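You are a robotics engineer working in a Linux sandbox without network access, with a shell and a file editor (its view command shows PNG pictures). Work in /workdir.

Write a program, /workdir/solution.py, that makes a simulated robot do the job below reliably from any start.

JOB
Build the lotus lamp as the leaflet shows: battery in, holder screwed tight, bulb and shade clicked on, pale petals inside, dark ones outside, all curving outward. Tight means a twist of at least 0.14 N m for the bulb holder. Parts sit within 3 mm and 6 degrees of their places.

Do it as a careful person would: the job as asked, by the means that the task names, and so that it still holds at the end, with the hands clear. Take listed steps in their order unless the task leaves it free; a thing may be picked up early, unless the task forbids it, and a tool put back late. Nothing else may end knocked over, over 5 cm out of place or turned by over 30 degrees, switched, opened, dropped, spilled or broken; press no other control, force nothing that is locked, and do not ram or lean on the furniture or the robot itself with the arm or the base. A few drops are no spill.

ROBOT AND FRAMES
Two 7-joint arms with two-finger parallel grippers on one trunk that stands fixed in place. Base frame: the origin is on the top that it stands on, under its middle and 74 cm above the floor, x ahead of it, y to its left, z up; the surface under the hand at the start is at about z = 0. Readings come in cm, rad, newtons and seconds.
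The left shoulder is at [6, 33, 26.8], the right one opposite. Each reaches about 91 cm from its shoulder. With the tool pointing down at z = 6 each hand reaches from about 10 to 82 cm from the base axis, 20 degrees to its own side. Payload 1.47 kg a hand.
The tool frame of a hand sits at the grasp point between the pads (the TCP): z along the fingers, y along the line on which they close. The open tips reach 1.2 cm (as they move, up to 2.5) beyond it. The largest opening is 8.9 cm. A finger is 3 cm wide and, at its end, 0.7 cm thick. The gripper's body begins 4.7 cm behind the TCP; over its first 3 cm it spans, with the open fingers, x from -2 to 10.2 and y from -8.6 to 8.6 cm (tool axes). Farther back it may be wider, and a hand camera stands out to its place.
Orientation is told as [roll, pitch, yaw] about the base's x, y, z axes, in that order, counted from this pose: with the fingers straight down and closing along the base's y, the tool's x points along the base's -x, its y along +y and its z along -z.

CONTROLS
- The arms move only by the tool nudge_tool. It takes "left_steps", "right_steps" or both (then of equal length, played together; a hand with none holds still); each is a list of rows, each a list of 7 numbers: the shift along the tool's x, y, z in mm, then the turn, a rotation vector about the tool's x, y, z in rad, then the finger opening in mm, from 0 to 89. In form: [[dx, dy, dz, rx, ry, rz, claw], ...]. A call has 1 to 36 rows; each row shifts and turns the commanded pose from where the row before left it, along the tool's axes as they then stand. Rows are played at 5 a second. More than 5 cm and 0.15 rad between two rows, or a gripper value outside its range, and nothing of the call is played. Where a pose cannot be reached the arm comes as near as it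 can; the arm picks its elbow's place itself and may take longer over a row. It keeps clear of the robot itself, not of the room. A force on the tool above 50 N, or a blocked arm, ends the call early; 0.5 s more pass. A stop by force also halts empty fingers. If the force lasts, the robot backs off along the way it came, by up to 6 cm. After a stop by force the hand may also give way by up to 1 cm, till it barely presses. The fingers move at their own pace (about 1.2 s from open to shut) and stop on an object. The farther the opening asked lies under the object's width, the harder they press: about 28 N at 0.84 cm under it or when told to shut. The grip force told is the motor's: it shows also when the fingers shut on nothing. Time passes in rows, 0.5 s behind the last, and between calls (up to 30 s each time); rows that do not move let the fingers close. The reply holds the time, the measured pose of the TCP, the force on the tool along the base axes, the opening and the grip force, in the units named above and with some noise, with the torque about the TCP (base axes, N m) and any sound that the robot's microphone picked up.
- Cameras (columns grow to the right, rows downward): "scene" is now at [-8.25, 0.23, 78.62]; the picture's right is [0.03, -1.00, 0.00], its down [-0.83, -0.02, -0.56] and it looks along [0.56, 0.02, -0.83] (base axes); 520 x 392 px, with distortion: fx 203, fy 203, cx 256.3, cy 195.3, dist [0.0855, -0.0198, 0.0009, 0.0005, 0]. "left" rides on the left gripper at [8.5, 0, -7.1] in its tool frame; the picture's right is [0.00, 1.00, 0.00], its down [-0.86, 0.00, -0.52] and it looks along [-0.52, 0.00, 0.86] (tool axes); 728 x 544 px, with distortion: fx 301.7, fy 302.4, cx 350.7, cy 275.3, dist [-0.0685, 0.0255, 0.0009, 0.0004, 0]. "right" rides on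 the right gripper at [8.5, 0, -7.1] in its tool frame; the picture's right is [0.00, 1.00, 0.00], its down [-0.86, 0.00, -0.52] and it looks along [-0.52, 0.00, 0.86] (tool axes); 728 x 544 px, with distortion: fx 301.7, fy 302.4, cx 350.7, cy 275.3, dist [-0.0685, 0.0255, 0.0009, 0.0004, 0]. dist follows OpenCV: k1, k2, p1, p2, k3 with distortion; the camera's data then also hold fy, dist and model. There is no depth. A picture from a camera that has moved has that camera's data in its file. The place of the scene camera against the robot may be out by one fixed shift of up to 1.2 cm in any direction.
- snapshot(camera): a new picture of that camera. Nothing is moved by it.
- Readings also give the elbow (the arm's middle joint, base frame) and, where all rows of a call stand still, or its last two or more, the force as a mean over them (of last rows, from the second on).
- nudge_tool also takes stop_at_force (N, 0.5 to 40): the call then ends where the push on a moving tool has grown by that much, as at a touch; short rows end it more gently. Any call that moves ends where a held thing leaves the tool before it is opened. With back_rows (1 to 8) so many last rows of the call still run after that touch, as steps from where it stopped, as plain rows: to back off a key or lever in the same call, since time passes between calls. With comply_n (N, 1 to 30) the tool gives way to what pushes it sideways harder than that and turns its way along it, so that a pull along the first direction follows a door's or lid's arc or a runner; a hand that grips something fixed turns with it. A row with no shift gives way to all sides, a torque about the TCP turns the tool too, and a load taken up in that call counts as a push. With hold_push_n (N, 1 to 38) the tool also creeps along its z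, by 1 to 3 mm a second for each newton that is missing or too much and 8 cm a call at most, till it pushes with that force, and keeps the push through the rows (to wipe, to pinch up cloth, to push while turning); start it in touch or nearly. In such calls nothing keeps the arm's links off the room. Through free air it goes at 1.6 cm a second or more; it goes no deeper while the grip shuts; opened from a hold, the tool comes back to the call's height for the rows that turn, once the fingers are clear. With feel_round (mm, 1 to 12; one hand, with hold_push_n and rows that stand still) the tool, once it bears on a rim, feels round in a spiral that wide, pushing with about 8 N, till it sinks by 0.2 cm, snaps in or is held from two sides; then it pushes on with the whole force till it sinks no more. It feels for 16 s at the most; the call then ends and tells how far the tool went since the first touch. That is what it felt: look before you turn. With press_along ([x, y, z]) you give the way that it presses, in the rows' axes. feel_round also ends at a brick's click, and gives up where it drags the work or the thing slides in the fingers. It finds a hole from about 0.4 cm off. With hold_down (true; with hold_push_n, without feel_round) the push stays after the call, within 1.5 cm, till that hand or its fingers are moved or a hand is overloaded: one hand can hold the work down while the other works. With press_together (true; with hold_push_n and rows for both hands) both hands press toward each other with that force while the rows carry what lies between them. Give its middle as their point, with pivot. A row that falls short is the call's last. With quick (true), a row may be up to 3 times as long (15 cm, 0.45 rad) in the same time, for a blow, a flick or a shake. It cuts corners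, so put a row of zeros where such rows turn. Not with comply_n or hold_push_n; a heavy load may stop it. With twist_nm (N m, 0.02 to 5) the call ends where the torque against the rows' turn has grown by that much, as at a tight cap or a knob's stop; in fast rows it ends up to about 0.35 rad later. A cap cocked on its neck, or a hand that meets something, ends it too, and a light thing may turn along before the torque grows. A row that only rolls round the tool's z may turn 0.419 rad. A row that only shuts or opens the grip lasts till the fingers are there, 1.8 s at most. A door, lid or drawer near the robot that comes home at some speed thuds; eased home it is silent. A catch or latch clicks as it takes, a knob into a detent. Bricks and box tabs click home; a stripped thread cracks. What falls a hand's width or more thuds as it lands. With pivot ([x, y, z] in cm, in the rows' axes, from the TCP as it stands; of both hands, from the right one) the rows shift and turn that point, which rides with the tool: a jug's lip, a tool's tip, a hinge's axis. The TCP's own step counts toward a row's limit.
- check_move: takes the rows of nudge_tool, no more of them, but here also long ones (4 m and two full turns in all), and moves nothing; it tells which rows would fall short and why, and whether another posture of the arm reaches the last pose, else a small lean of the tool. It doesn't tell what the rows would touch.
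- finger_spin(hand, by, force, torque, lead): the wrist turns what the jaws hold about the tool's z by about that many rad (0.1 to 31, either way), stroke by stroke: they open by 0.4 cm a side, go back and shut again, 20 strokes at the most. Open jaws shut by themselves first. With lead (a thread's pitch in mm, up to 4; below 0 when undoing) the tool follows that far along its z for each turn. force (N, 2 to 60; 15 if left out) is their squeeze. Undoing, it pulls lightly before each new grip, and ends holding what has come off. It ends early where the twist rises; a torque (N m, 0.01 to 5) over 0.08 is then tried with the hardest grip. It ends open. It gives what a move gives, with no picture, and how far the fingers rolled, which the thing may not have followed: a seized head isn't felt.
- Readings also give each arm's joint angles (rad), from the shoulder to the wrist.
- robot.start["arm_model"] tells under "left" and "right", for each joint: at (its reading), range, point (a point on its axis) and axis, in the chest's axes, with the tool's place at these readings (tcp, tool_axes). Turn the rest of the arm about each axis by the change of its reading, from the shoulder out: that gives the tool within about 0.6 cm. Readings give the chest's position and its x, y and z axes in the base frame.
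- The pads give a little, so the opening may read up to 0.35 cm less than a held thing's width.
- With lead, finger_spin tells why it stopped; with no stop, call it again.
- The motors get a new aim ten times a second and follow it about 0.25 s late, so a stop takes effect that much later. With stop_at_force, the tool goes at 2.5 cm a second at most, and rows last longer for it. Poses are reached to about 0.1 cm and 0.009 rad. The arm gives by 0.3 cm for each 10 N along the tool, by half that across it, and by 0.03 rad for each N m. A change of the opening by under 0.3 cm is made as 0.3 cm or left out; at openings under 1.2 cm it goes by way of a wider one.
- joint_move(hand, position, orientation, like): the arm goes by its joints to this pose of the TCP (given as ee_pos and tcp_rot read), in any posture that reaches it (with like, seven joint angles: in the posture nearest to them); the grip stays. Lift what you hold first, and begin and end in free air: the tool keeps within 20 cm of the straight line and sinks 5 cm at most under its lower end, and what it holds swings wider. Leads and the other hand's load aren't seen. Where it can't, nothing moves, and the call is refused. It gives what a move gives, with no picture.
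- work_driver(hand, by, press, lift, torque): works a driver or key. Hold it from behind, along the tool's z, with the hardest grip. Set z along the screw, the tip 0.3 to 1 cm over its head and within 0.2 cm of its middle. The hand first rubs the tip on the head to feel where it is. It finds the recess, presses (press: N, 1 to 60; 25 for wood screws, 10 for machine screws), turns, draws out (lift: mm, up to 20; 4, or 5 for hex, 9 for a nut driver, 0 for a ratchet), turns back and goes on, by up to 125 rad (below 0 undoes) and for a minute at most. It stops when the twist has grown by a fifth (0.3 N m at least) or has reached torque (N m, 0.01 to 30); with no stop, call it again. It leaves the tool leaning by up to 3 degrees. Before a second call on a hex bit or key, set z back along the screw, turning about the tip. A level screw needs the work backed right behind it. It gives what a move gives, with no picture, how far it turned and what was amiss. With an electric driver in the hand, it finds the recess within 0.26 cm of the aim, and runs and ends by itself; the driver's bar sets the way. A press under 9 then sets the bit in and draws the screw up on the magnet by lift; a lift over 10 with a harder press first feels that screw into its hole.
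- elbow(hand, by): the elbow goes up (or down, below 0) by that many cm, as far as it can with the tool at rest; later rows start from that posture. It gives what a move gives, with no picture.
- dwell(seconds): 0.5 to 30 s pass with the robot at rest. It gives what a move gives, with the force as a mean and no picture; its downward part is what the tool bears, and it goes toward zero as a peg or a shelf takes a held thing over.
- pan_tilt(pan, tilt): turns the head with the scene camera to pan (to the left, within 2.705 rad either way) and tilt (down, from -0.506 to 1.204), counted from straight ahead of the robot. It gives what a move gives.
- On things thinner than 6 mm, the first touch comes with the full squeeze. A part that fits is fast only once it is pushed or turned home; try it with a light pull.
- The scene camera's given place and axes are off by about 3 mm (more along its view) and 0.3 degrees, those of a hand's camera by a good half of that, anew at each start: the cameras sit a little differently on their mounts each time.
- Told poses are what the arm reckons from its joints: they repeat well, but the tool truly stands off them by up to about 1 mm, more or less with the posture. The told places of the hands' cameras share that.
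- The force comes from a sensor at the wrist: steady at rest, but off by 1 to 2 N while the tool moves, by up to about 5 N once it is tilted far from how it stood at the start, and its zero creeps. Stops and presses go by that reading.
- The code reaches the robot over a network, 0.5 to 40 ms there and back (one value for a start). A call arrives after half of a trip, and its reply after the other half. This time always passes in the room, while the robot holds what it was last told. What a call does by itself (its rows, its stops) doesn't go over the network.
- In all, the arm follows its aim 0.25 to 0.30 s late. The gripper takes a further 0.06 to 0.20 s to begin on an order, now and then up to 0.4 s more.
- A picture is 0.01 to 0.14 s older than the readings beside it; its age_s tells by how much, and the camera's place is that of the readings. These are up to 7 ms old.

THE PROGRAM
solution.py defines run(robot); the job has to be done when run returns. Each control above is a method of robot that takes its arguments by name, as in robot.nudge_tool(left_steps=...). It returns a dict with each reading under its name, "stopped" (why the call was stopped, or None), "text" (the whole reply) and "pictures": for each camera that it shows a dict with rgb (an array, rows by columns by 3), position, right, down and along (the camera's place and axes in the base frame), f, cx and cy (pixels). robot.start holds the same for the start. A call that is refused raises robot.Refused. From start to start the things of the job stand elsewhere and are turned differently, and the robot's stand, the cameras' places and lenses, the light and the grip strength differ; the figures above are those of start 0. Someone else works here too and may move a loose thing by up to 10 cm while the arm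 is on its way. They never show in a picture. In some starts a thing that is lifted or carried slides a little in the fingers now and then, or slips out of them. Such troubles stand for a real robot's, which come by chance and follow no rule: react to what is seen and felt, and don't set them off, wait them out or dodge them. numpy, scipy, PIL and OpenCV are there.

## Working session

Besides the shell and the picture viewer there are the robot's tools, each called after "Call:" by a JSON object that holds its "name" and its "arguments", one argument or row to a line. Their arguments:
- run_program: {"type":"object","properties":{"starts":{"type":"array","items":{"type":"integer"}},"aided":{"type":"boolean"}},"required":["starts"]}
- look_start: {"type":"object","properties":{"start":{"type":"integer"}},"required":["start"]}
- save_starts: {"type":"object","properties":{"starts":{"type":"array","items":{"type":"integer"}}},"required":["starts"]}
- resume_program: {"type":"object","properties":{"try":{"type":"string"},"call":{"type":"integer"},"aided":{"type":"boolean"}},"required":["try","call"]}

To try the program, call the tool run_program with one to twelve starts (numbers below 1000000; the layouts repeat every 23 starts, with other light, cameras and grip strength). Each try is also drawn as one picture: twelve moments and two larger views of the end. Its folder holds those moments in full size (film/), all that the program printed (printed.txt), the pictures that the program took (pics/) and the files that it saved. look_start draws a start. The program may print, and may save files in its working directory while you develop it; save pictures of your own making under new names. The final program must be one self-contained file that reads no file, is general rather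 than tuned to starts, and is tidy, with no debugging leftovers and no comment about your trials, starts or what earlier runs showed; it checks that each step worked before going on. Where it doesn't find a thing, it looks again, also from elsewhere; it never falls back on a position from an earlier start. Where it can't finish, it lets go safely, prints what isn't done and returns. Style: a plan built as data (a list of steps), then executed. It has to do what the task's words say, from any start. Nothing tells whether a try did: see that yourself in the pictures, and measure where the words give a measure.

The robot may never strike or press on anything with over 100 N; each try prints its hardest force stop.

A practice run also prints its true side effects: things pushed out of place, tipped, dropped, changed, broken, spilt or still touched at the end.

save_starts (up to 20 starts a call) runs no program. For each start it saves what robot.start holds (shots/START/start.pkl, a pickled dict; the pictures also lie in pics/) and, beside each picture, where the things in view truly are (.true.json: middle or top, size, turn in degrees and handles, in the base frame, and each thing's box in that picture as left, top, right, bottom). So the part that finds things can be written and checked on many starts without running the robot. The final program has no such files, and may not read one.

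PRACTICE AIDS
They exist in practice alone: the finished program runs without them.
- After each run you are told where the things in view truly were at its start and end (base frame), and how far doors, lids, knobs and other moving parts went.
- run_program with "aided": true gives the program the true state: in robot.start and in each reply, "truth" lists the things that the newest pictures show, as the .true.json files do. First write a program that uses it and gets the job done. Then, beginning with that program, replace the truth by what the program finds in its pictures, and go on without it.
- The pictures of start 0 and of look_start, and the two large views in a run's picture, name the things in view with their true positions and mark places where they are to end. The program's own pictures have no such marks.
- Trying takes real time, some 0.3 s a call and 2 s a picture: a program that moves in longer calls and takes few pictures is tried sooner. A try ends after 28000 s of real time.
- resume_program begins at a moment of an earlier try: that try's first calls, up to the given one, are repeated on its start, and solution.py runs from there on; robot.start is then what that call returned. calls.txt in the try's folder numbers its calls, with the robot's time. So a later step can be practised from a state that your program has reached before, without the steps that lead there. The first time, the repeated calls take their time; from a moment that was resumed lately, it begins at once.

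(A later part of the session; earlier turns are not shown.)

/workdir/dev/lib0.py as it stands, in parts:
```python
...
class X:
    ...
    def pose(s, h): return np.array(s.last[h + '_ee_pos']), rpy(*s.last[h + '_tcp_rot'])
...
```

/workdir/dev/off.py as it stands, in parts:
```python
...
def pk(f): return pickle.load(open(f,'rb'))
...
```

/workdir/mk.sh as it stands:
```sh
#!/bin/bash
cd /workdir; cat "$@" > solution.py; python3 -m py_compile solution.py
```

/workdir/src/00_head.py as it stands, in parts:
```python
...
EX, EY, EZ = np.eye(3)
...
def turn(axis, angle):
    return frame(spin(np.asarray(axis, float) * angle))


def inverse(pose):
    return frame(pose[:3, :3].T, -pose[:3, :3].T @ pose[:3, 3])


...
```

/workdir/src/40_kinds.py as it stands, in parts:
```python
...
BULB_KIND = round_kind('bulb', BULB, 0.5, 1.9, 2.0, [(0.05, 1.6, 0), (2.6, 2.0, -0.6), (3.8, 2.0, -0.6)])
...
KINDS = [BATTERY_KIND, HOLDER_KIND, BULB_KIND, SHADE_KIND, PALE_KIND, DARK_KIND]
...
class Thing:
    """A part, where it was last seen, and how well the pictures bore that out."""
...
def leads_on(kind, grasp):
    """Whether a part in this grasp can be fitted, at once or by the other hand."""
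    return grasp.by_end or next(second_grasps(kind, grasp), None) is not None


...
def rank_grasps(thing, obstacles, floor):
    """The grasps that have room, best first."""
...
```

```bash
cd /workdir/dev && (timeout 150 python3 -u t_plan.py 046_start478 v > /tmp/c.txt 2>&1; head -40 /tmp/c.txt); cat ../src/40_kinds.py
```

```text
   pick l battery [58.  5.  3.] w3.0/4.4 at [-0.   0.   4.4] tilt 0.07 m2.12 t2 cpu2
   pick r holder [ 60. -24.   3.] w4.8/6.2 at [-0.  -0.   3.9] tilt 0.01 m2.12 t83 cpu7
   pick l bulb [32.  9.  2.] w1.6/3.0 at [-2.  -0.7  1.1] tilt 0.30 m1.59 t202 cpu9
bulb clicked on: there is no place to put the bulb down
bulb clicked on: the bulb is not held so that it can be passed on
   pick l bulb [38. 48.  1.] w1.6/3.0 at [-1.8 -0.6  0.4] tilt 0.00 m1.89 t235 cpu18
   pick r bulb [ 52. -12.   2.] w1.6/3.0 at [-1.8 -0.6  0.4] tilt 0.00 m1.89 t269 cpu23
   pick r bulb [ 54. -10.   2.] w1.6/3.0 at [-1.8 -0.6  0.4] tilt 0.00 m1.89 t300 cpu28
   pick r bulb [ 54. -10.   2.] w1.6/3.0 at [-1.8 -0.6  0.4] tilt 0.00 m1.89 t327 cpu33
   pick r bulb [ 54. -10.   2.] w1.6/3.0 at [-1.8 -0.6  0.4] tilt 0.00 m1.89 t355 cpu37
bulb clicked on: no bulb can be grasped
   pick r bulb [ 54. -10.   2.] w1.6/3.0 at [-1.8 -0.6  0.4] tilt 0.00 m1.89 t422 cpu43
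   pick r bulb [ 54. -10.   2.] w1.6/3.0 at [-1.8 -0.6  0.4] tilt 0.00 m1.89 t450 cpu48
   pick r bulb [ 54. -10.   2.] w1.6/3.0 at [-1.8 -0.6  0.4] tilt 0.00 m1.89 t477 cpu53
   pick r bulb [ 54. -10.   2.] w1.6/3.0 at [-1.8 -0.6  0.4] tilt 0.00 m1.89 t505 cpu57
   pick r bulb [ 54. -10.   2.] w1.6/3.0 at [-1.8 -0.6  0.4] tilt 0.00 m1.89 t533 cpu62
bulb clicked on: no bulb can be grasped
   pick r bulb [ 54. -10.   2.] w1.6/3.0 at [-1.8 -0.6  0.4] tilt 0.00 m1.89 t600 cpu68
   pick r bulb [ 54. -10.   2.] w1.6/3.0 at [-1.8 -0.6  0.4] tilt 0.00 m1.89 t629 cpu72
   pick r bulb [ 54. -10.   2.] w1.6/3.0 at [-1.8 -0.6  0.4] tilt 0.00 m1.89 t656 cpu77
   pick r bulb [ 54. -10.   2.] w1.6/3.0 at [-1.8 -0.6  0.4] tilt 0.00 m1.89 t684 cpu82
   pick r bulb [ 54. -10.   2.] w1.6/3.0 at [-1.8 -0.6  0.4] tilt 0.00 m1.89 t712 cpu86
bulb clicked on: no bulb can be grasped
   pick r bulb [ 54. -10.   2.] w1.6/3.0 at [-1.8 -0.6  0.4] tilt 0.00 m1.89 t768 cpu92
   pick r bulb [ 54. -10.   2.] w1.6/3.0 at [-1.8 -0.6  0.4] tilt 0.00 m1.89 t797 cpu97
   pick r bulb [ 54. -10.   2.] w1.6/3.0 at [-1.8 -0.6  0.4] tilt 0.00 m1.89 t825 cpu102
   pick r bulb [ 54. -10.   2.] w1.6/3.0 at [-1.8 -0.6  0.4] tilt 0.00 m1.89 t852 cpu107
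   pick r bulb [ 54. -10.   2.] w1.6/3.0 at [-1.8 -0.6  0.4] tilt 0.00 m1.89 t880 cpu111
bulb clicked on: no bulb can be grasped
   pick r bulb [ 54. -10.   2.] w1.6/3.0 at [-1.8 -0.6  0.4] tilt 0.00 m1.89 t937 cpu118
   pick r bulb [ 54. -10.   2.] w1.6/3.0 at [-1.8 -0.6  0.4] tilt 0.00 m1.89 t965 cpu122
   pick r bulb [ 54. -10.   2.] w1.6/3.0 at [-1.8 -0.6  0.4] tilt 0.00 m1.89 t993 cpu127
   pick r bulb [ 54. -10.   2.] w1.6/3.0 at [-1.8 -0.6  0.4] tilt 0.00 m1.89 t1021 cpu132
   pick r bulb [ 54. -10.   2.] w1.6/3.0 at [-1.8 -0.6  0.4] tilt 0.00 m1.89 t1048 cpu137
bulb clicked on: no bulb can be grasped
   pick r bulb [ 54. -10.   2.] w1.6/3.0 at [-1.8 -0.6  0.4] tilt 0.00 m1.89 t1113 cpu143
   pick r bulb [ 54. -10.   2.] w1.6/3.0 at [-1.8 -0.6  0.4] tilt 0.00 m1.89 t1140 cpu148
# ---------------------------------------------------------------------------- parts and grasps

@dataclass(eq=False)
class Kind:
    """A kind of part and the ways to hold it."""
    name: str
    shape: Shape
    squeeze: float            # how far under the part's width the fingers are sent
    tips: np.ndarray          # where the fingertips are in the end grasp, the one that the part is fitted with
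    width: float              # the part's width there
    sides: list               # other grasps: middle of the pads, closing axis (None: any), width, merit

    is_petal = property(lambda self: isinstance(self.shape, Petal))
    count = property(lambda self: 8 if self.is_petal else 1)

    def end_grasps(self, lean=0.0):
        """Tool poses in the part's frame. The tool may lean, in the plane of its pads."""
        centre = self.tips @ shift(z=-1.5 - (0 if self.is_petal else 1.2 * abs(lean)))
        return [centre @ turn(EZ, roll) @ turn(EY, lean) @ shift(z=1.5 - tip_reach(self.width))
                for roll in np.arange(0, 6.2, np.pi if self.is_petal else np.pi / 6)]


def round_kind(name, shape, squeeze, tips, width, sides):
    sides = [(z * EZ, None, across, merit) for z, across, merit in sides]
    sides += [(shape.middle, EZ, 2 * shape.middle[2], -0.8)]
    return Kind(name, shape, squeeze, aim(-EZ, EX, tips * EZ), width, sides)


def petal_kind(name, shape):
    pinch, tip = (shape.section(share)[:3, 3] for share in (0.66, 1))
    sides = [(z * EZ, EX, 1.6, merit) for z, merit in ((0.4, 0.25), (-0.1, 0.1), (-0.6, -0.3))]
    sides += [(0.4 * EZ, EY, 0.8, 0.0)]
    sides += [(shape.section(share)[:3, 3], EX, 2 * shape.half_width, merit)
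              for share, merit in ((0.22, -0.3), (0.33, 0.0), (0.43, 0.0), (0.6, -0.2))]
    sides += [(shape.section(share)[:3, 3], shape.section(share)[:3, 1], 0.55, 0.1) for share in (0.2, 0.4)]
    return Kind(name, shape, 0.42, aim(pinch - tip, EX, pinch), 0.55, sides)


BATTERY_KIND = round_kind('battery', BATTERY, 0.7, 1.9, 3.0, [(0.0, 3.0, 0), (1.7, 3.0, -0.6)])
HOLDER_KIND = round_kind('holder', HOLDER, 0.8, 1.6, 4.8, [(-0.2, 4.8, 0), (1.5, 4.8, -0.6)])
BULB_KIND = round_kind('bulb', BULB, 0.5, 1.9, 2.0, [(0.05, 1.6, 0), (2.6, 2.0, -0.6), (3.8, 2.0, -0.6)])
SHADE_KIND = round_kind('shade', SHADE, 0.6, 4.0, 4.5,
                        [(z, 4.5, -0.6 * (z > 2)) for z in (0.4, 1.2, 1.9, 3.2, 4.3, 5.4)])
PALE_KIND, DARK_KIND = petal_kind('pale petal', PALE), petal_kind('dark petal', DARK)
KINDS = [BATTERY_KIND, HOLDER_KIND, BULB_KIND, SHADE_KIND, PALE_KIND, DARK_KIND]


@dataclass(eq=False)
class Thing:
    """A part, where it was last seen, and how well the pictures bore that out."""
    kind: Kind
    pose: np.ndarray
    support: float = 1.0

    points = property(lambda self: carry(self.pose, self.kind.shape.skin))
    middle = property(lambda self: carry(self.pose, self.kind.shape.middle))


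@dataclass(eq=False)
class Grasp:
    """A tool pose on a part, and the part's pose in the tool frame there."""
    pose: np.ndarray
    hold: np.ndarray
    width: float
    by_end: bool
    opening: float = 0.0
    merit: float = 0.0


@functools.lru_cache(None)
def hand_points(width):
    return np.concatenate([lattice(*[(a, b, int((b - a) / (0.6 if high[2] > -2 else 1.5)) + 2)
                                     for a, b in zip(low, high)])
                           for low, high in hand_boxes(width)])


def second_grasps(kind, grasp):
    """The end grasps that stay clear of a hand which has this grasp on the part, across its length."""
    points = hand_points(round(grasp.width, 1))
    points = points[np.linalg.norm(points - (grasp.hold @ kind.tips)[:3, 3], axis=1) < 12]
    boxes = np.r_[hand_boxes(kind.width), hand_boxes(kind.width + 1.6)]
    ends = kind.end_grasps() if abs(grasp.hold[1, 2]) < 0.8 else []
    return (end for end in ends if box_gaps(boxes, carry(inverse(grasp.hold @ end), points)).min() > 0.1)


@functools.lru_cache(500)
def leads_on(kind, grasp):
    """Whether a part in this grasp can be fitted, at once or by the other hand."""
    return grasp.by_end or next(second_grasps(kind, grasp), None) is not None


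def headroom(tips, width, opening, floor):
    """How far the fingertips, in this frame, are above the floor on their way from the opening to the width."""
    corners = carry(tips, [(x, side * y / 2, 0)
                           for x in (-1.4, 0, 1.4) for side in (-1, 1) for y in (width, opening + 1.4)])
    return (corners[:, 2] - floor(corners)).min()


TILTS = (0, 0.3, -0.3, 0.6, -0.6)


def closings(pose, axis):
    """Lines on which the fingers may close about a part, each with its cost."""
    if axis is None:
        across = unit(np.cross(pose[:3, 2], EZ))
        return [(spin(angle * pose[:3, 2]) @ across, 0.0) for angle in (0, 0.4, -0.4)]
    exact = pose[:3, :3] @ axis
    level = unit(exact * (1, 1, 0))
    lines = [(exact, 0.0)] + [(unit(exact + share * (level - exact)), 0.7 * share * abs(exact[2]))
                              for share in (0.25, 0.5, 1) if 0.08 / share < abs(exact[2]) < 0.6 / share]
    return lines + [(spin(yaw * EZ) @ lines[-1][0], lines[-1][1] + 0.35) for yaw in (0.25, -0.25)]


def grasp_poses(thing, floor):
    """Ways to take the thing as it lies, whatever is around it: the fingertips' frame, the width, and the merit."""
    kind, pose = thing.kind, thing.pose
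    upright = pose[2, 2] > (0.8 if kind.is_petal else 0.87)
    if upright:
        for lean in (0, 0.35, -0.35) if kind.is_petal else (0, 0.3, -0.3, 0.55, -0.55):
            ends = kind.end_grasps(lean)
            for end in ends[:len(ends) // 2]:
                yield pose @ end @ shift(z=tip_reach(kind.width)), kind.width, 1.0 - 1.5 * abs(lean), True
        if not kind.is_petal:
            return
    if pose[2, 2] < -0.87 and not kind.is_petal:
        for roll, lean in itertools.product(np.arange(0, 3, np.pi / 6), (0, 0.3, -0.3)):
            yield pose @ turn(EZ, roll) @ turn(EY, lean) @ shift(z=1.3), kind.width, 1.0 - 1.5 * abs(lean), False
        return
    edges = carry(pose, kind.shape.marks)
    for spot, axis, usual, merit in kind.sides:
        for (closing, cost), tilt in itertools.product(closings(pose, axis), (0.85, -0.85) if upright else TILTS):
            along = spin(tilt * closing) @ unit(closing[2] * closing - EZ)
            if along[2] > -0.62:
                continue
            axes = aim(along, np.cross(closing, along), carry(pose, spot))
            local = carry(inverse(axes), edges)
            beyond = np.maximum(np.abs(local[:, 0]), local[:, 2]) - 1.5
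            local, widest = local[beyond < 0], np.ptp(local[beyond < 0.35, 1])
            low, high = local[:, 1].min(), local[:, 1].max()
            if not -0.6 < high - low - usual < 0.4 or widest > high - low + 0.25:
                continue
            contact = max(local[np.abs(local[:, 1] - y) < 0.1, 2].mean() for y in (low, high))
            tips = axes @ shift(0, (low + high) / 2, contact)
            deepest = min(1.2, (headroom(tips, high - low, high - low + 1.1, floor) - 0.1) / -along[2])
            for bite in [bite for bite, need in ((deepest, 0.15), (0.4, 0.65)) if deepest > need]:
                yield (tips @ shift(z=bite), high - low,
                       merit - cost + min(bite, 0.8, 3 * bite - 0.7) - 1.2 * (1 + along[2]) - 0.15 * abs(tilt), False)


def rank_grasps(thing, obstacles, floor):
    """The grasps that have room, best first."""
    own, grasps = thing.points, []
    near = obstacles[np.linalg.norm(obstacles - thing.middle, axis=1) < 22]
    for tips, width, merit, by_end in grasp_poses(thing, floor):
        pose = tips @ shift(z=-tip_reach(width))
        shut, back = hand_boxes(width), inverse(pose)
        if not by_end and box_gaps(shut, carry(back, own)).min() < -0.12:
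            continue
        local = carry(back, near)
        local = local[(local[:, 2] < 3.3) & (np.abs(local[:, 1]) < width / 2 + 2.8 + 4 * (local[:, 2] < -1.2))
                      & (np.abs(local[:, 0]) < np.where(local[:, 2] < -3.9, 11.2, 2.3))]
        for flip in (np.eye(4), turn(EZ, np.pi)):
            gaps = []
            for margin in (0.7, 0.4):
                wide = hand_boxes(width + 2 * margin)
                swept = np.stack([np.minimum(shut[:, 0], wide[:, 0]), np.maximum(shut[:, 1], wide[:, 1])], 1)
                swept[:, 0, 2] = -40
                gaps.append((min(margin, box_gaps(swept, carry(flip, local)).min(initial=9)), margin))
                if gaps[-1][0] > 0.4:
                    break
            gap, margin = max(gaps)
            if gap > 0:
                hold = flip @ back @ thing.pose
                in_sight = 0.1 * np.clip(carry(hold, thing.kind.shape.middle)[0], -1, 1)
                grasps.append(Grasp(pose @ flip, hold, width, by_end, width + 2 * margin, merit + 1.6 * gap + in_sight))
    return sorted(grasps, key=lambda grasp: -grasp.merit)
```

```bash
cd /workdir && for r in 046_start478 048_start938; do echo == $r; grep -n -i -E "====|!!!!|pick|put_down|hand_over" runs/$r/log.txt | head -30 | cut -c1-220; done
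```

```text
== 046_start478
868:RES ==== battery in t54.7 n51 cpu51
869:RES pick left battery [57.65  4.54  2.67] w3.0/4.4 at[-0.    0.    4.37] tilt0.07 m2.12 endTrue
872:RES   pick s0.39 fill0.70 d[-0.13 -0.03 -0.15] r[ 0. -0.  0.] err[-0.07  0.01 -0.08] dtilt4
876:RES   pick s0.46 fill0.69 d[ 0.21  0.01 -0.28] r[0. 0. 0.] err[ 0.14  0.02 -0.36] dtilt4
954:RES ==== holder screwed tight t160.8 n98 cpu55
956:RES pick right holder [ 60.01 -24.35   3.1 ] w4.8/6.2 at[-0.   -0.    3.89] tilt0.01 m2.12 endTrue
959:RES   pick s0.55 fill0.77 d[-0.07  0.13  0.03] r[-0. -0. -0.] 
960:RES   pick s0.52 fill0.32 d[ 0.06 -0.05 -1.09] r[-0.  0.  0.] 
964:RES   pick s0.58 fill0.82 d[ 0.03  0.   -0.06] r[-0. -0. -0.] 
965:RES   pick s0.50 fill0.39 d[ 0.03 -0.03 -1.01] r[0. 0. 0.] 
1027:RES ==== bulb clicked on t286.8 n145 cpu57
1029:RES pick left bulb [32.05  9.01  1.91] w1.6/3.0 at[-2.   -0.66  1.14] tilt0.30 m1.59 endFalse
1033:RES   pick s0.88 fill0.85 d[ 0.05  0.04 -0.05] r[1. 4. 0.] 
1034:RES   pick s0.40 fill0.24 d[ 0.03 -0.24 -0.34] r[ 5. 18.  0.] 
1038:RES   pick s0.82 fill0.84 d[-0.01  0.05 -0.04] r[-0.  1.  0.] 
1039:RES   pick s0.35 fill0.19 d[ 0.1  -0.64  0.21] r[ 8. 21. -0.] 
1047:RES put_down {'across': True}
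1049:RES !!!! Trouble there is no place to put the bulb down 
1050:RES hand_over
1052:RES !!!! Awkward the bulb is not held so that it can be passed on 
1053:RES put_down {}
1222:RES pick left bulb [37.91 46.02  0.94] w1.6/3.0 at[-1.85 -0.09  0.22] tilt0.00 m1.95 endFalse
1225:RES   pick s0.76 fill0.88 d[-0.02  0.01 -0.15] r[ 0. -1.  0.] 
1226:RES   pick s0.27 fill0.33 d[ 0.3  -0.38 -0.42] r[ 5. 26.  6.] 
1230:RES   pick s0.75 fill0.90 d[-0.03  0.02 -0.05] r[ 0. -0.  0.] 
1231:RES   pick s0.35 fill0.42 d[ 0.42 -0.75  0.77] r[23. 35. -0.] 
1239:RES hand_over
1242:RES   hand_over.make_out 1v s0.65 foot[-0.01 -0.08 -0.06] r[ 0. -1.  2.] 
1318:RES ==== shade clicked on t401.6 n226 cpu69
1320:RES pick left shade [62.09 36.85  3.17] w4.5/5.9 at[-1.1  -0.02  1.92] tilt0.00 m2.02 endFalse
== 048_start938
782:RES ==== battery in t51.1 n51 cpu40
783:RES pick left battery [57.71  4.53  2.68] w3.0/4.4 at[-0.    0.    4.37] tilt0.07 m2.12 endTrue
786:RES   pick s0.40 fill0.72 d[-0.09 -0.06 -0.12] r[ 0. -0.  0.] err[ 0.02 -0.03 -0.04] dtilt4
790:RES   pick s0.43 fill0.69 d[ 0.2   0.01 -0.24] r[0. 0. 0.] err[ 0.22 -0.02 -0.29] dtilt4
868:RES ==== holder screwed tight t157.4 n98 cpu44
870:RES pick right holder [ 59.99 -24.41   3.01] w4.8/6.2 at[-0.   -0.    3.89] tilt0.01 m2.12 endTrue
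873:RES   pick s0.54 fill0.76 d[-0.04 -0.03  0.05] r[-0. -0. -0.] 
874:RES   pick s0.52 fill0.30 d[ 0.05 -0.04 -1.04] r[-0. -0.  0.] 
878:RES   pick s0.55 fill0.76 d[-0.   -0.02  0.05] r[-0. -0. -0.] 
879:RES   pick s0.49 fill0.37 d[ 0.05 -0.03 -1.04] r[0. 0. 0.] 
944:RES ==== bulb clicked on t284.8 n148 cpu46
946:RES pick left bulb [32.09  9.    1.92] w1.6/2.4 at[-1.84 -0.06  0.3 ] tilt0.00 m1.47 endFalse
950:RES   pick s0.82 fill0.87 d[ 0.06  0.03 -0.08] r[1. 1. 0.] 
951:RES   pick s0.23 fill0.33 d[ 0.13 -0.6  -0.22] r[-5.  0.  3.] 
955:RES   pick s0.81 fill0.85 d[-0.01  0.03 -0.1 ] r[-0.  1. -0.] 
956:RES   pick s0.32 fill0.24 d[ 0.1  -0.63  0.27] r[ 1. 32.  1.] 
964:RES hand_over
967:RES   hand_over.make_out 1v s0.54 foot[-0.03 -0.12 -0.07] r[ 0. -3.  2.] 
1045:RES ==== shade clicked on t360.2 n206 cpu48
1047:RES pick left shade [62.17 36.82  3.16] w4.5/5.9 at[-1.06 -0.03  1.91] tilt0.00 m2.02 endFalse
1050:RES   pick s0.68 fill0.96 d[ 0.07 -0.06 -0.22] r[ 1. -2.  0.] 
1051:RES   pick s0.46 fill0.95 d[0.22 0.39 0.12] r[  3. -43.   1.] 
1055:RES   pick s0.64 fill0.96 d[0.01 0.01 0.03] r[-0.  0.  0.] 
1056:RES   pick s0.36 fill0.97 d[ 0.33  0.66 -0.  ] r[-0. -1.  0.] 
1064:RES hand_over
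1067:RES   hand_over.make_out 1v s0.75 foot[-0.08  0.01 -0.15] r[ 0. -2.  0.] 
1135:RES ==== pale petal in socket 1 t435.6 n259 cpu51
1136:RES pick right pale petal [60.06 -7.27  1.51] w1.6/3.0 at[-0.    1.54 -0.07] tilt0.04 m2.23 endFalse
1140:RES   pick s0.98 fill0.91 d[-0.   -0.1  -0.08] r[ 1. -0. -1.] err[-0.04 -0.07  0.03] dtilt2 dyaw0
1141:RES   pick s0.79 fill0.91 d[-0.01  0.36  0.18] r[-11.   2.   6.] err[-0.04  0.31  0.45] dtilt-14 dyaw179
```

```bash
cd /workdir/dev && cat > t_70.py <<'EOF'
import glob,pickle,sys,time
exec(open('/workdir/dev/off.py').read())
KD={k.name:k for k in KINDS}
floor=lambda p:np.zeros(len(p))
for r in open('runs23.txt').read().split()+[d.split('/')[-1] for d in sorted(glob.glob('/workdir/runs/048_*')) if '.' not in d.split('/')[-1]]:
    try: b,f=pk(f'/workdir/runs/{r}/found.pk')
    except Exception as e: continue
    for n,T,s in f:
        if n=='bulb':
            t=Thing(KD[n],T.copy(),s);low=t.points[:,2].min()
            t.pose[2,3]-=low
            g=rank_grasps(t,np.zeros((1,3))+500,floor)
            lo=[x.merit for x in g if leads_on(t.kind,x)]
            print(r,'elev',round(np.degrees(np.arcsin(T[2,2])),1),'low',round(low,2),'n',len(g),'best',round(g[0].merit,2),'leads',len(lo),np.round(lo[:3],2))
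print()
for el in range(-12,24,2):
    T=turn(EY,np.pi/2-np.radians(el));t=Thing(BULB_KIND,T);t.pose[2,3]-=t.points[:,2].min()
    g=rank_grasps(t,np.zeros((1,3))+500,floor)
    lo=[(round(x.merit,2),round(np.arccos(-x.pose[2,2]),2),round(inverse(x.hold)[2,3],2)) for x in g if leads_on(t.kind,x)]
    print(el,len(g),round(g[0].merit,2),len(lo),lo[:6:2])
EOF
python3 t_70.py; sed -n 1,127p ../src/20_shapes.py | grep -n -i -A3 "bulb"; grep -n -i -B3 -A22 "def lying\|def rest" ../src/45_find.py | head -120
```

```text
046_start460 elev 7.5 low 0.88 n 46 best 1.9 leads 4 [1.9  1.7  1.62]
040_start116 elev 6.4 low 0.77 n 52 best 1.94 leads 4 [1.94 1.74 1.62]
040_start117 elev 7.7 low 0.94 n 48 best 1.91 leads 4 [1.91 1.71 1.62]
045_start233 elev 4.7 low 0.9 n 50 best 1.95 leads 4 [1.95 1.75 1.62]
040_start119 elev 4.5 low 0.9 n 36 best 1.96 leads 4 [1.96 1.76 1.62]
045_start235 elev 4.9 low 0.99 n 52 best 1.96 leads 4 [1.96 1.76 1.62]
040_start121 elev 5.6 low 0.95 n 50 best 1.95 leads 4 [1.95 1.75 1.62]
046_start467 elev 3.4 low 0.94 n 38 best 1.99 leads 4 [1.99 1.79 1.62]
046_start468 elev 6.2 low 0.93 n 52 best 1.92 leads 4 [1.92 1.72 1.62]
040_start124 elev 7.1 low 0.92 n 54 best 1.88 leads 4 [1.88 1.68 1.62]
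040_start125 elev -4.5 low 1.34 n 48 best 2.02 leads 10 [2.02 1.82 1.62]
040_start126 elev 3.7 low 0.89 n 38 best 1.97 leads 4 [1.97 1.77 1.62]
046_start472 elev 6.0 low 0.88 n 54 best 1.89 leads 4 [1.89 1.69 1.62]
044_start1002 elev 2.9 low 0.05 n 46 best 1.96 leads 4 [1.96 1.76 1.62]
040_start129 elev 4.0 low 0.97 n 38 best 1.97 leads 4 [1.97 1.77 1.62]
045_start245 elev 4.7 low 0.9 n 52 best 1.96 leads 4 [1.96 1.76 1.62]
046_start476 elev 8.3 low 0.98 n 50 best 1.92 leads 4 [1.92 1.72 1.62]
046_start477 elev 7.4 low 1.03 n 60 best 1.95 leads 4 [1.95 1.75 1.62]
046_start478 elev 10.1 low 0.87 n 60 best 1.89 leads 0 []
045_start249 elev 7.0 low 0.85 n 44 best 1.91 leads 4 [1.91 1.71 1.62]
040_start135 elev 2.9 low 1.08 n 44 best 2.0 leads 4 [2.   1.8  1.62]
046_start481 elev 5.1 low 1.04 n 54 best 1.93 leads 4 [1.93 1.73 1.62]
046_start482 elev 2.8 low 0.91 n 46 best 2.0 leads 4 [2.   1.8  1.62]
048_start920 elev 8.1 low 0.98 n 48 best 1.91 leads 4 [1.91 1.71 1.62]
048_start921 elev 9.4 low 1.01 n 54 best 1.94 leads 2 [1.62 1.42]
048_start924 elev 3.8 low 0.87 n 38 best 1.98 leads 4 [1.98 1.78 1.62]
048_start927 elev 4.3 low 1.0 n 38 best 1.97 leads 4 [1.97 1.77 1.62]
048_start928 elev 8.3 low 0.88 n 58 best 1.87 leads 2 [1.87 1.67]
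048_start929 elev 5.1 low 0.95 n 50 best 1.95 leads 4 [1.95 1.75 1.62]
048_start931 elev 4.3 low 1.0 n 36 best 1.96 leads 4 [1.96 1.76 1.62]
048_start932 elev 6.3 low 0.96 n 54 best 1.89 leads 4 [1.89 1.69 1.62]
048_start933 elev 7.6 low -0.01 n 44 best 1.89 leads 4 [1.89 1.69 1.62]
048_start934 elev 6.8 low 0.88 n 42 best 1.88 leads 4 [1.88 1.68 1.62]
048_start936 elev 5.4 low 1.08 n 50 best 1.94 leads 4 [1.94 1.74 1.62]
048_start938 elev 7.6 low 0.95 n 46 best 1.9 leads 4 [1.9  1.7  1.62]

-12 62 2.02 16 [(np.float64(1.92), np.float64(0.3), np.float64(0.18)), (np.float64(1.62), np.float64(0.0), np.float64(-0.34)), (np.float64(1.59), np.float64(0.39), np.float64(-0.35))]
-10 70 2.02 18 [(np.float64(2.02), np.float64(0.0), np.float64(-0.15)), (np.float64(1.82), np.float64(0.0), np.float64(-0.15)), (np.float64(1.62), np.float64(0.0), np.float64(-0.28))]
-8 64 2.02 18 [(np.float64(2.02), np.float64(0.0), np.float64(-0.12)), (np.float64(1.82), np.float64(0.0), np.float64(-0.12)), (np.float64(1.62), np.float64(0.0), np.float64(-0.22))]
-6 68 2.02 10 [(np.float64(2.02), np.float64(0.0), np.float64(-0.09)), (np.float64(1.62), np.float64(0.0), np.float64(-0.16)), (np.float64(1.42), np.float64(0.0), np.float64(-0.16))]
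-4 54 2.02 10 [(np.float64(2.02), np.float64(0.0), np.float64(-0.05)), (np.float64(1.62), np.float64(0.0), np.float64(-0.09)), (np.float64(1.39), np.float64(0.3), np.float64(-0.61))]
-2 58 2.02 6 [(np.float64(2.02), np.float64(0.0), np.float64(-0.0)), (np.float64(1.62), np.float64(0.0), np.float64(-0.02)), (np.float64(1.18), np.float64(0.3), np.float64(-0.58))]
0 58 2.02 6 [(np.float64(2.02), np.float64(0.0), np.float64(0.05)), (np.float64(1.62), np.float64(0.0), np.float64(0.05)), (np.float64(0.97), np.float64(0.3), np.float64(-0.55))]
2 52 2.02 4 [(np.float64(2.02), np.float64(0.0), np.float64(0.11)), (np.float64(1.62), np.float64(0.0), np.float64(0.12))]
4 36 1.98 4 [(np.float64(1.98), np.float64(0.0), np.float64(0.18)), (np.float64(1.62), np.float64(0.0), np.float64(0.2))]
6 52 1.93 4 [(np.float64(1.93), np.float64(0.0), np.float64(0.25)), (np.float64(1.62), np.float64(0.0), np.float64(0.28))]
8 46 1.92 4 [(np.float64(1.92), np.float64(0.0), np.float64(0.32)), (np.float64(1.62), np.float64(0.0), np.float64(0.36))]
10 58 1.92 2 [(np.float64(1.62), np.float64(0.0), np.float64(0.44))]
12 74 1.92 0 []
14 76 1.92 0 []
16 78 1.92 0 []
18 78 1.92 0 []
20 78 1.92 0 []
22 78 1.92 0 []
93:BULB = turned([(0, 0, None), (0, 0.4, 'steel'), (0.8, 0.4, 'steel'), (0.8, 0.81, 'white'), (1.95, 0.81, 'white'),
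94-               (2.4, 0.98, 'flame'), (2.9, 0.99, 'flame'), (3.7, 0.65, 'flame'), (4.57, 0.18, 'flame'),
95-               (4.57, 0, 'flame')], 14)
96-SHADE = turned([(0, 0, None), (0, 1.92, 'steel'), (0, 2.26, 'white'), (5.82, 2.26, 'white'), (6.6, 1.35, 'white'),
```

```bash
cd /workdir && ./mk.sh src/*.py && wc -l solution.py && grep -n -i -E "truth|start0|open\(|pickle|print\(|debug|TODO|aided|\brun [0-9]|trial" solution.py; awk 'length>120' solution.py | wc -l; python3 -m pyflakes solution.py 2>&1 | head; cp solution.py /workdir/dev/clean_049.py; md5sum solution.py
```

```text
2490 solution.py
2249:                print(f'{step.title}: {trouble}')
2479:                print(f'standing down: {trouble}')
2487:        print(trouble)
2490:    print(f'Not done: {", ".join(left)}.' if left else 'The lamp is built.')
0
python3.13: No module named pyflakes
82e6931d5fbeabc09e06ab0a1a044136  solution.py
```

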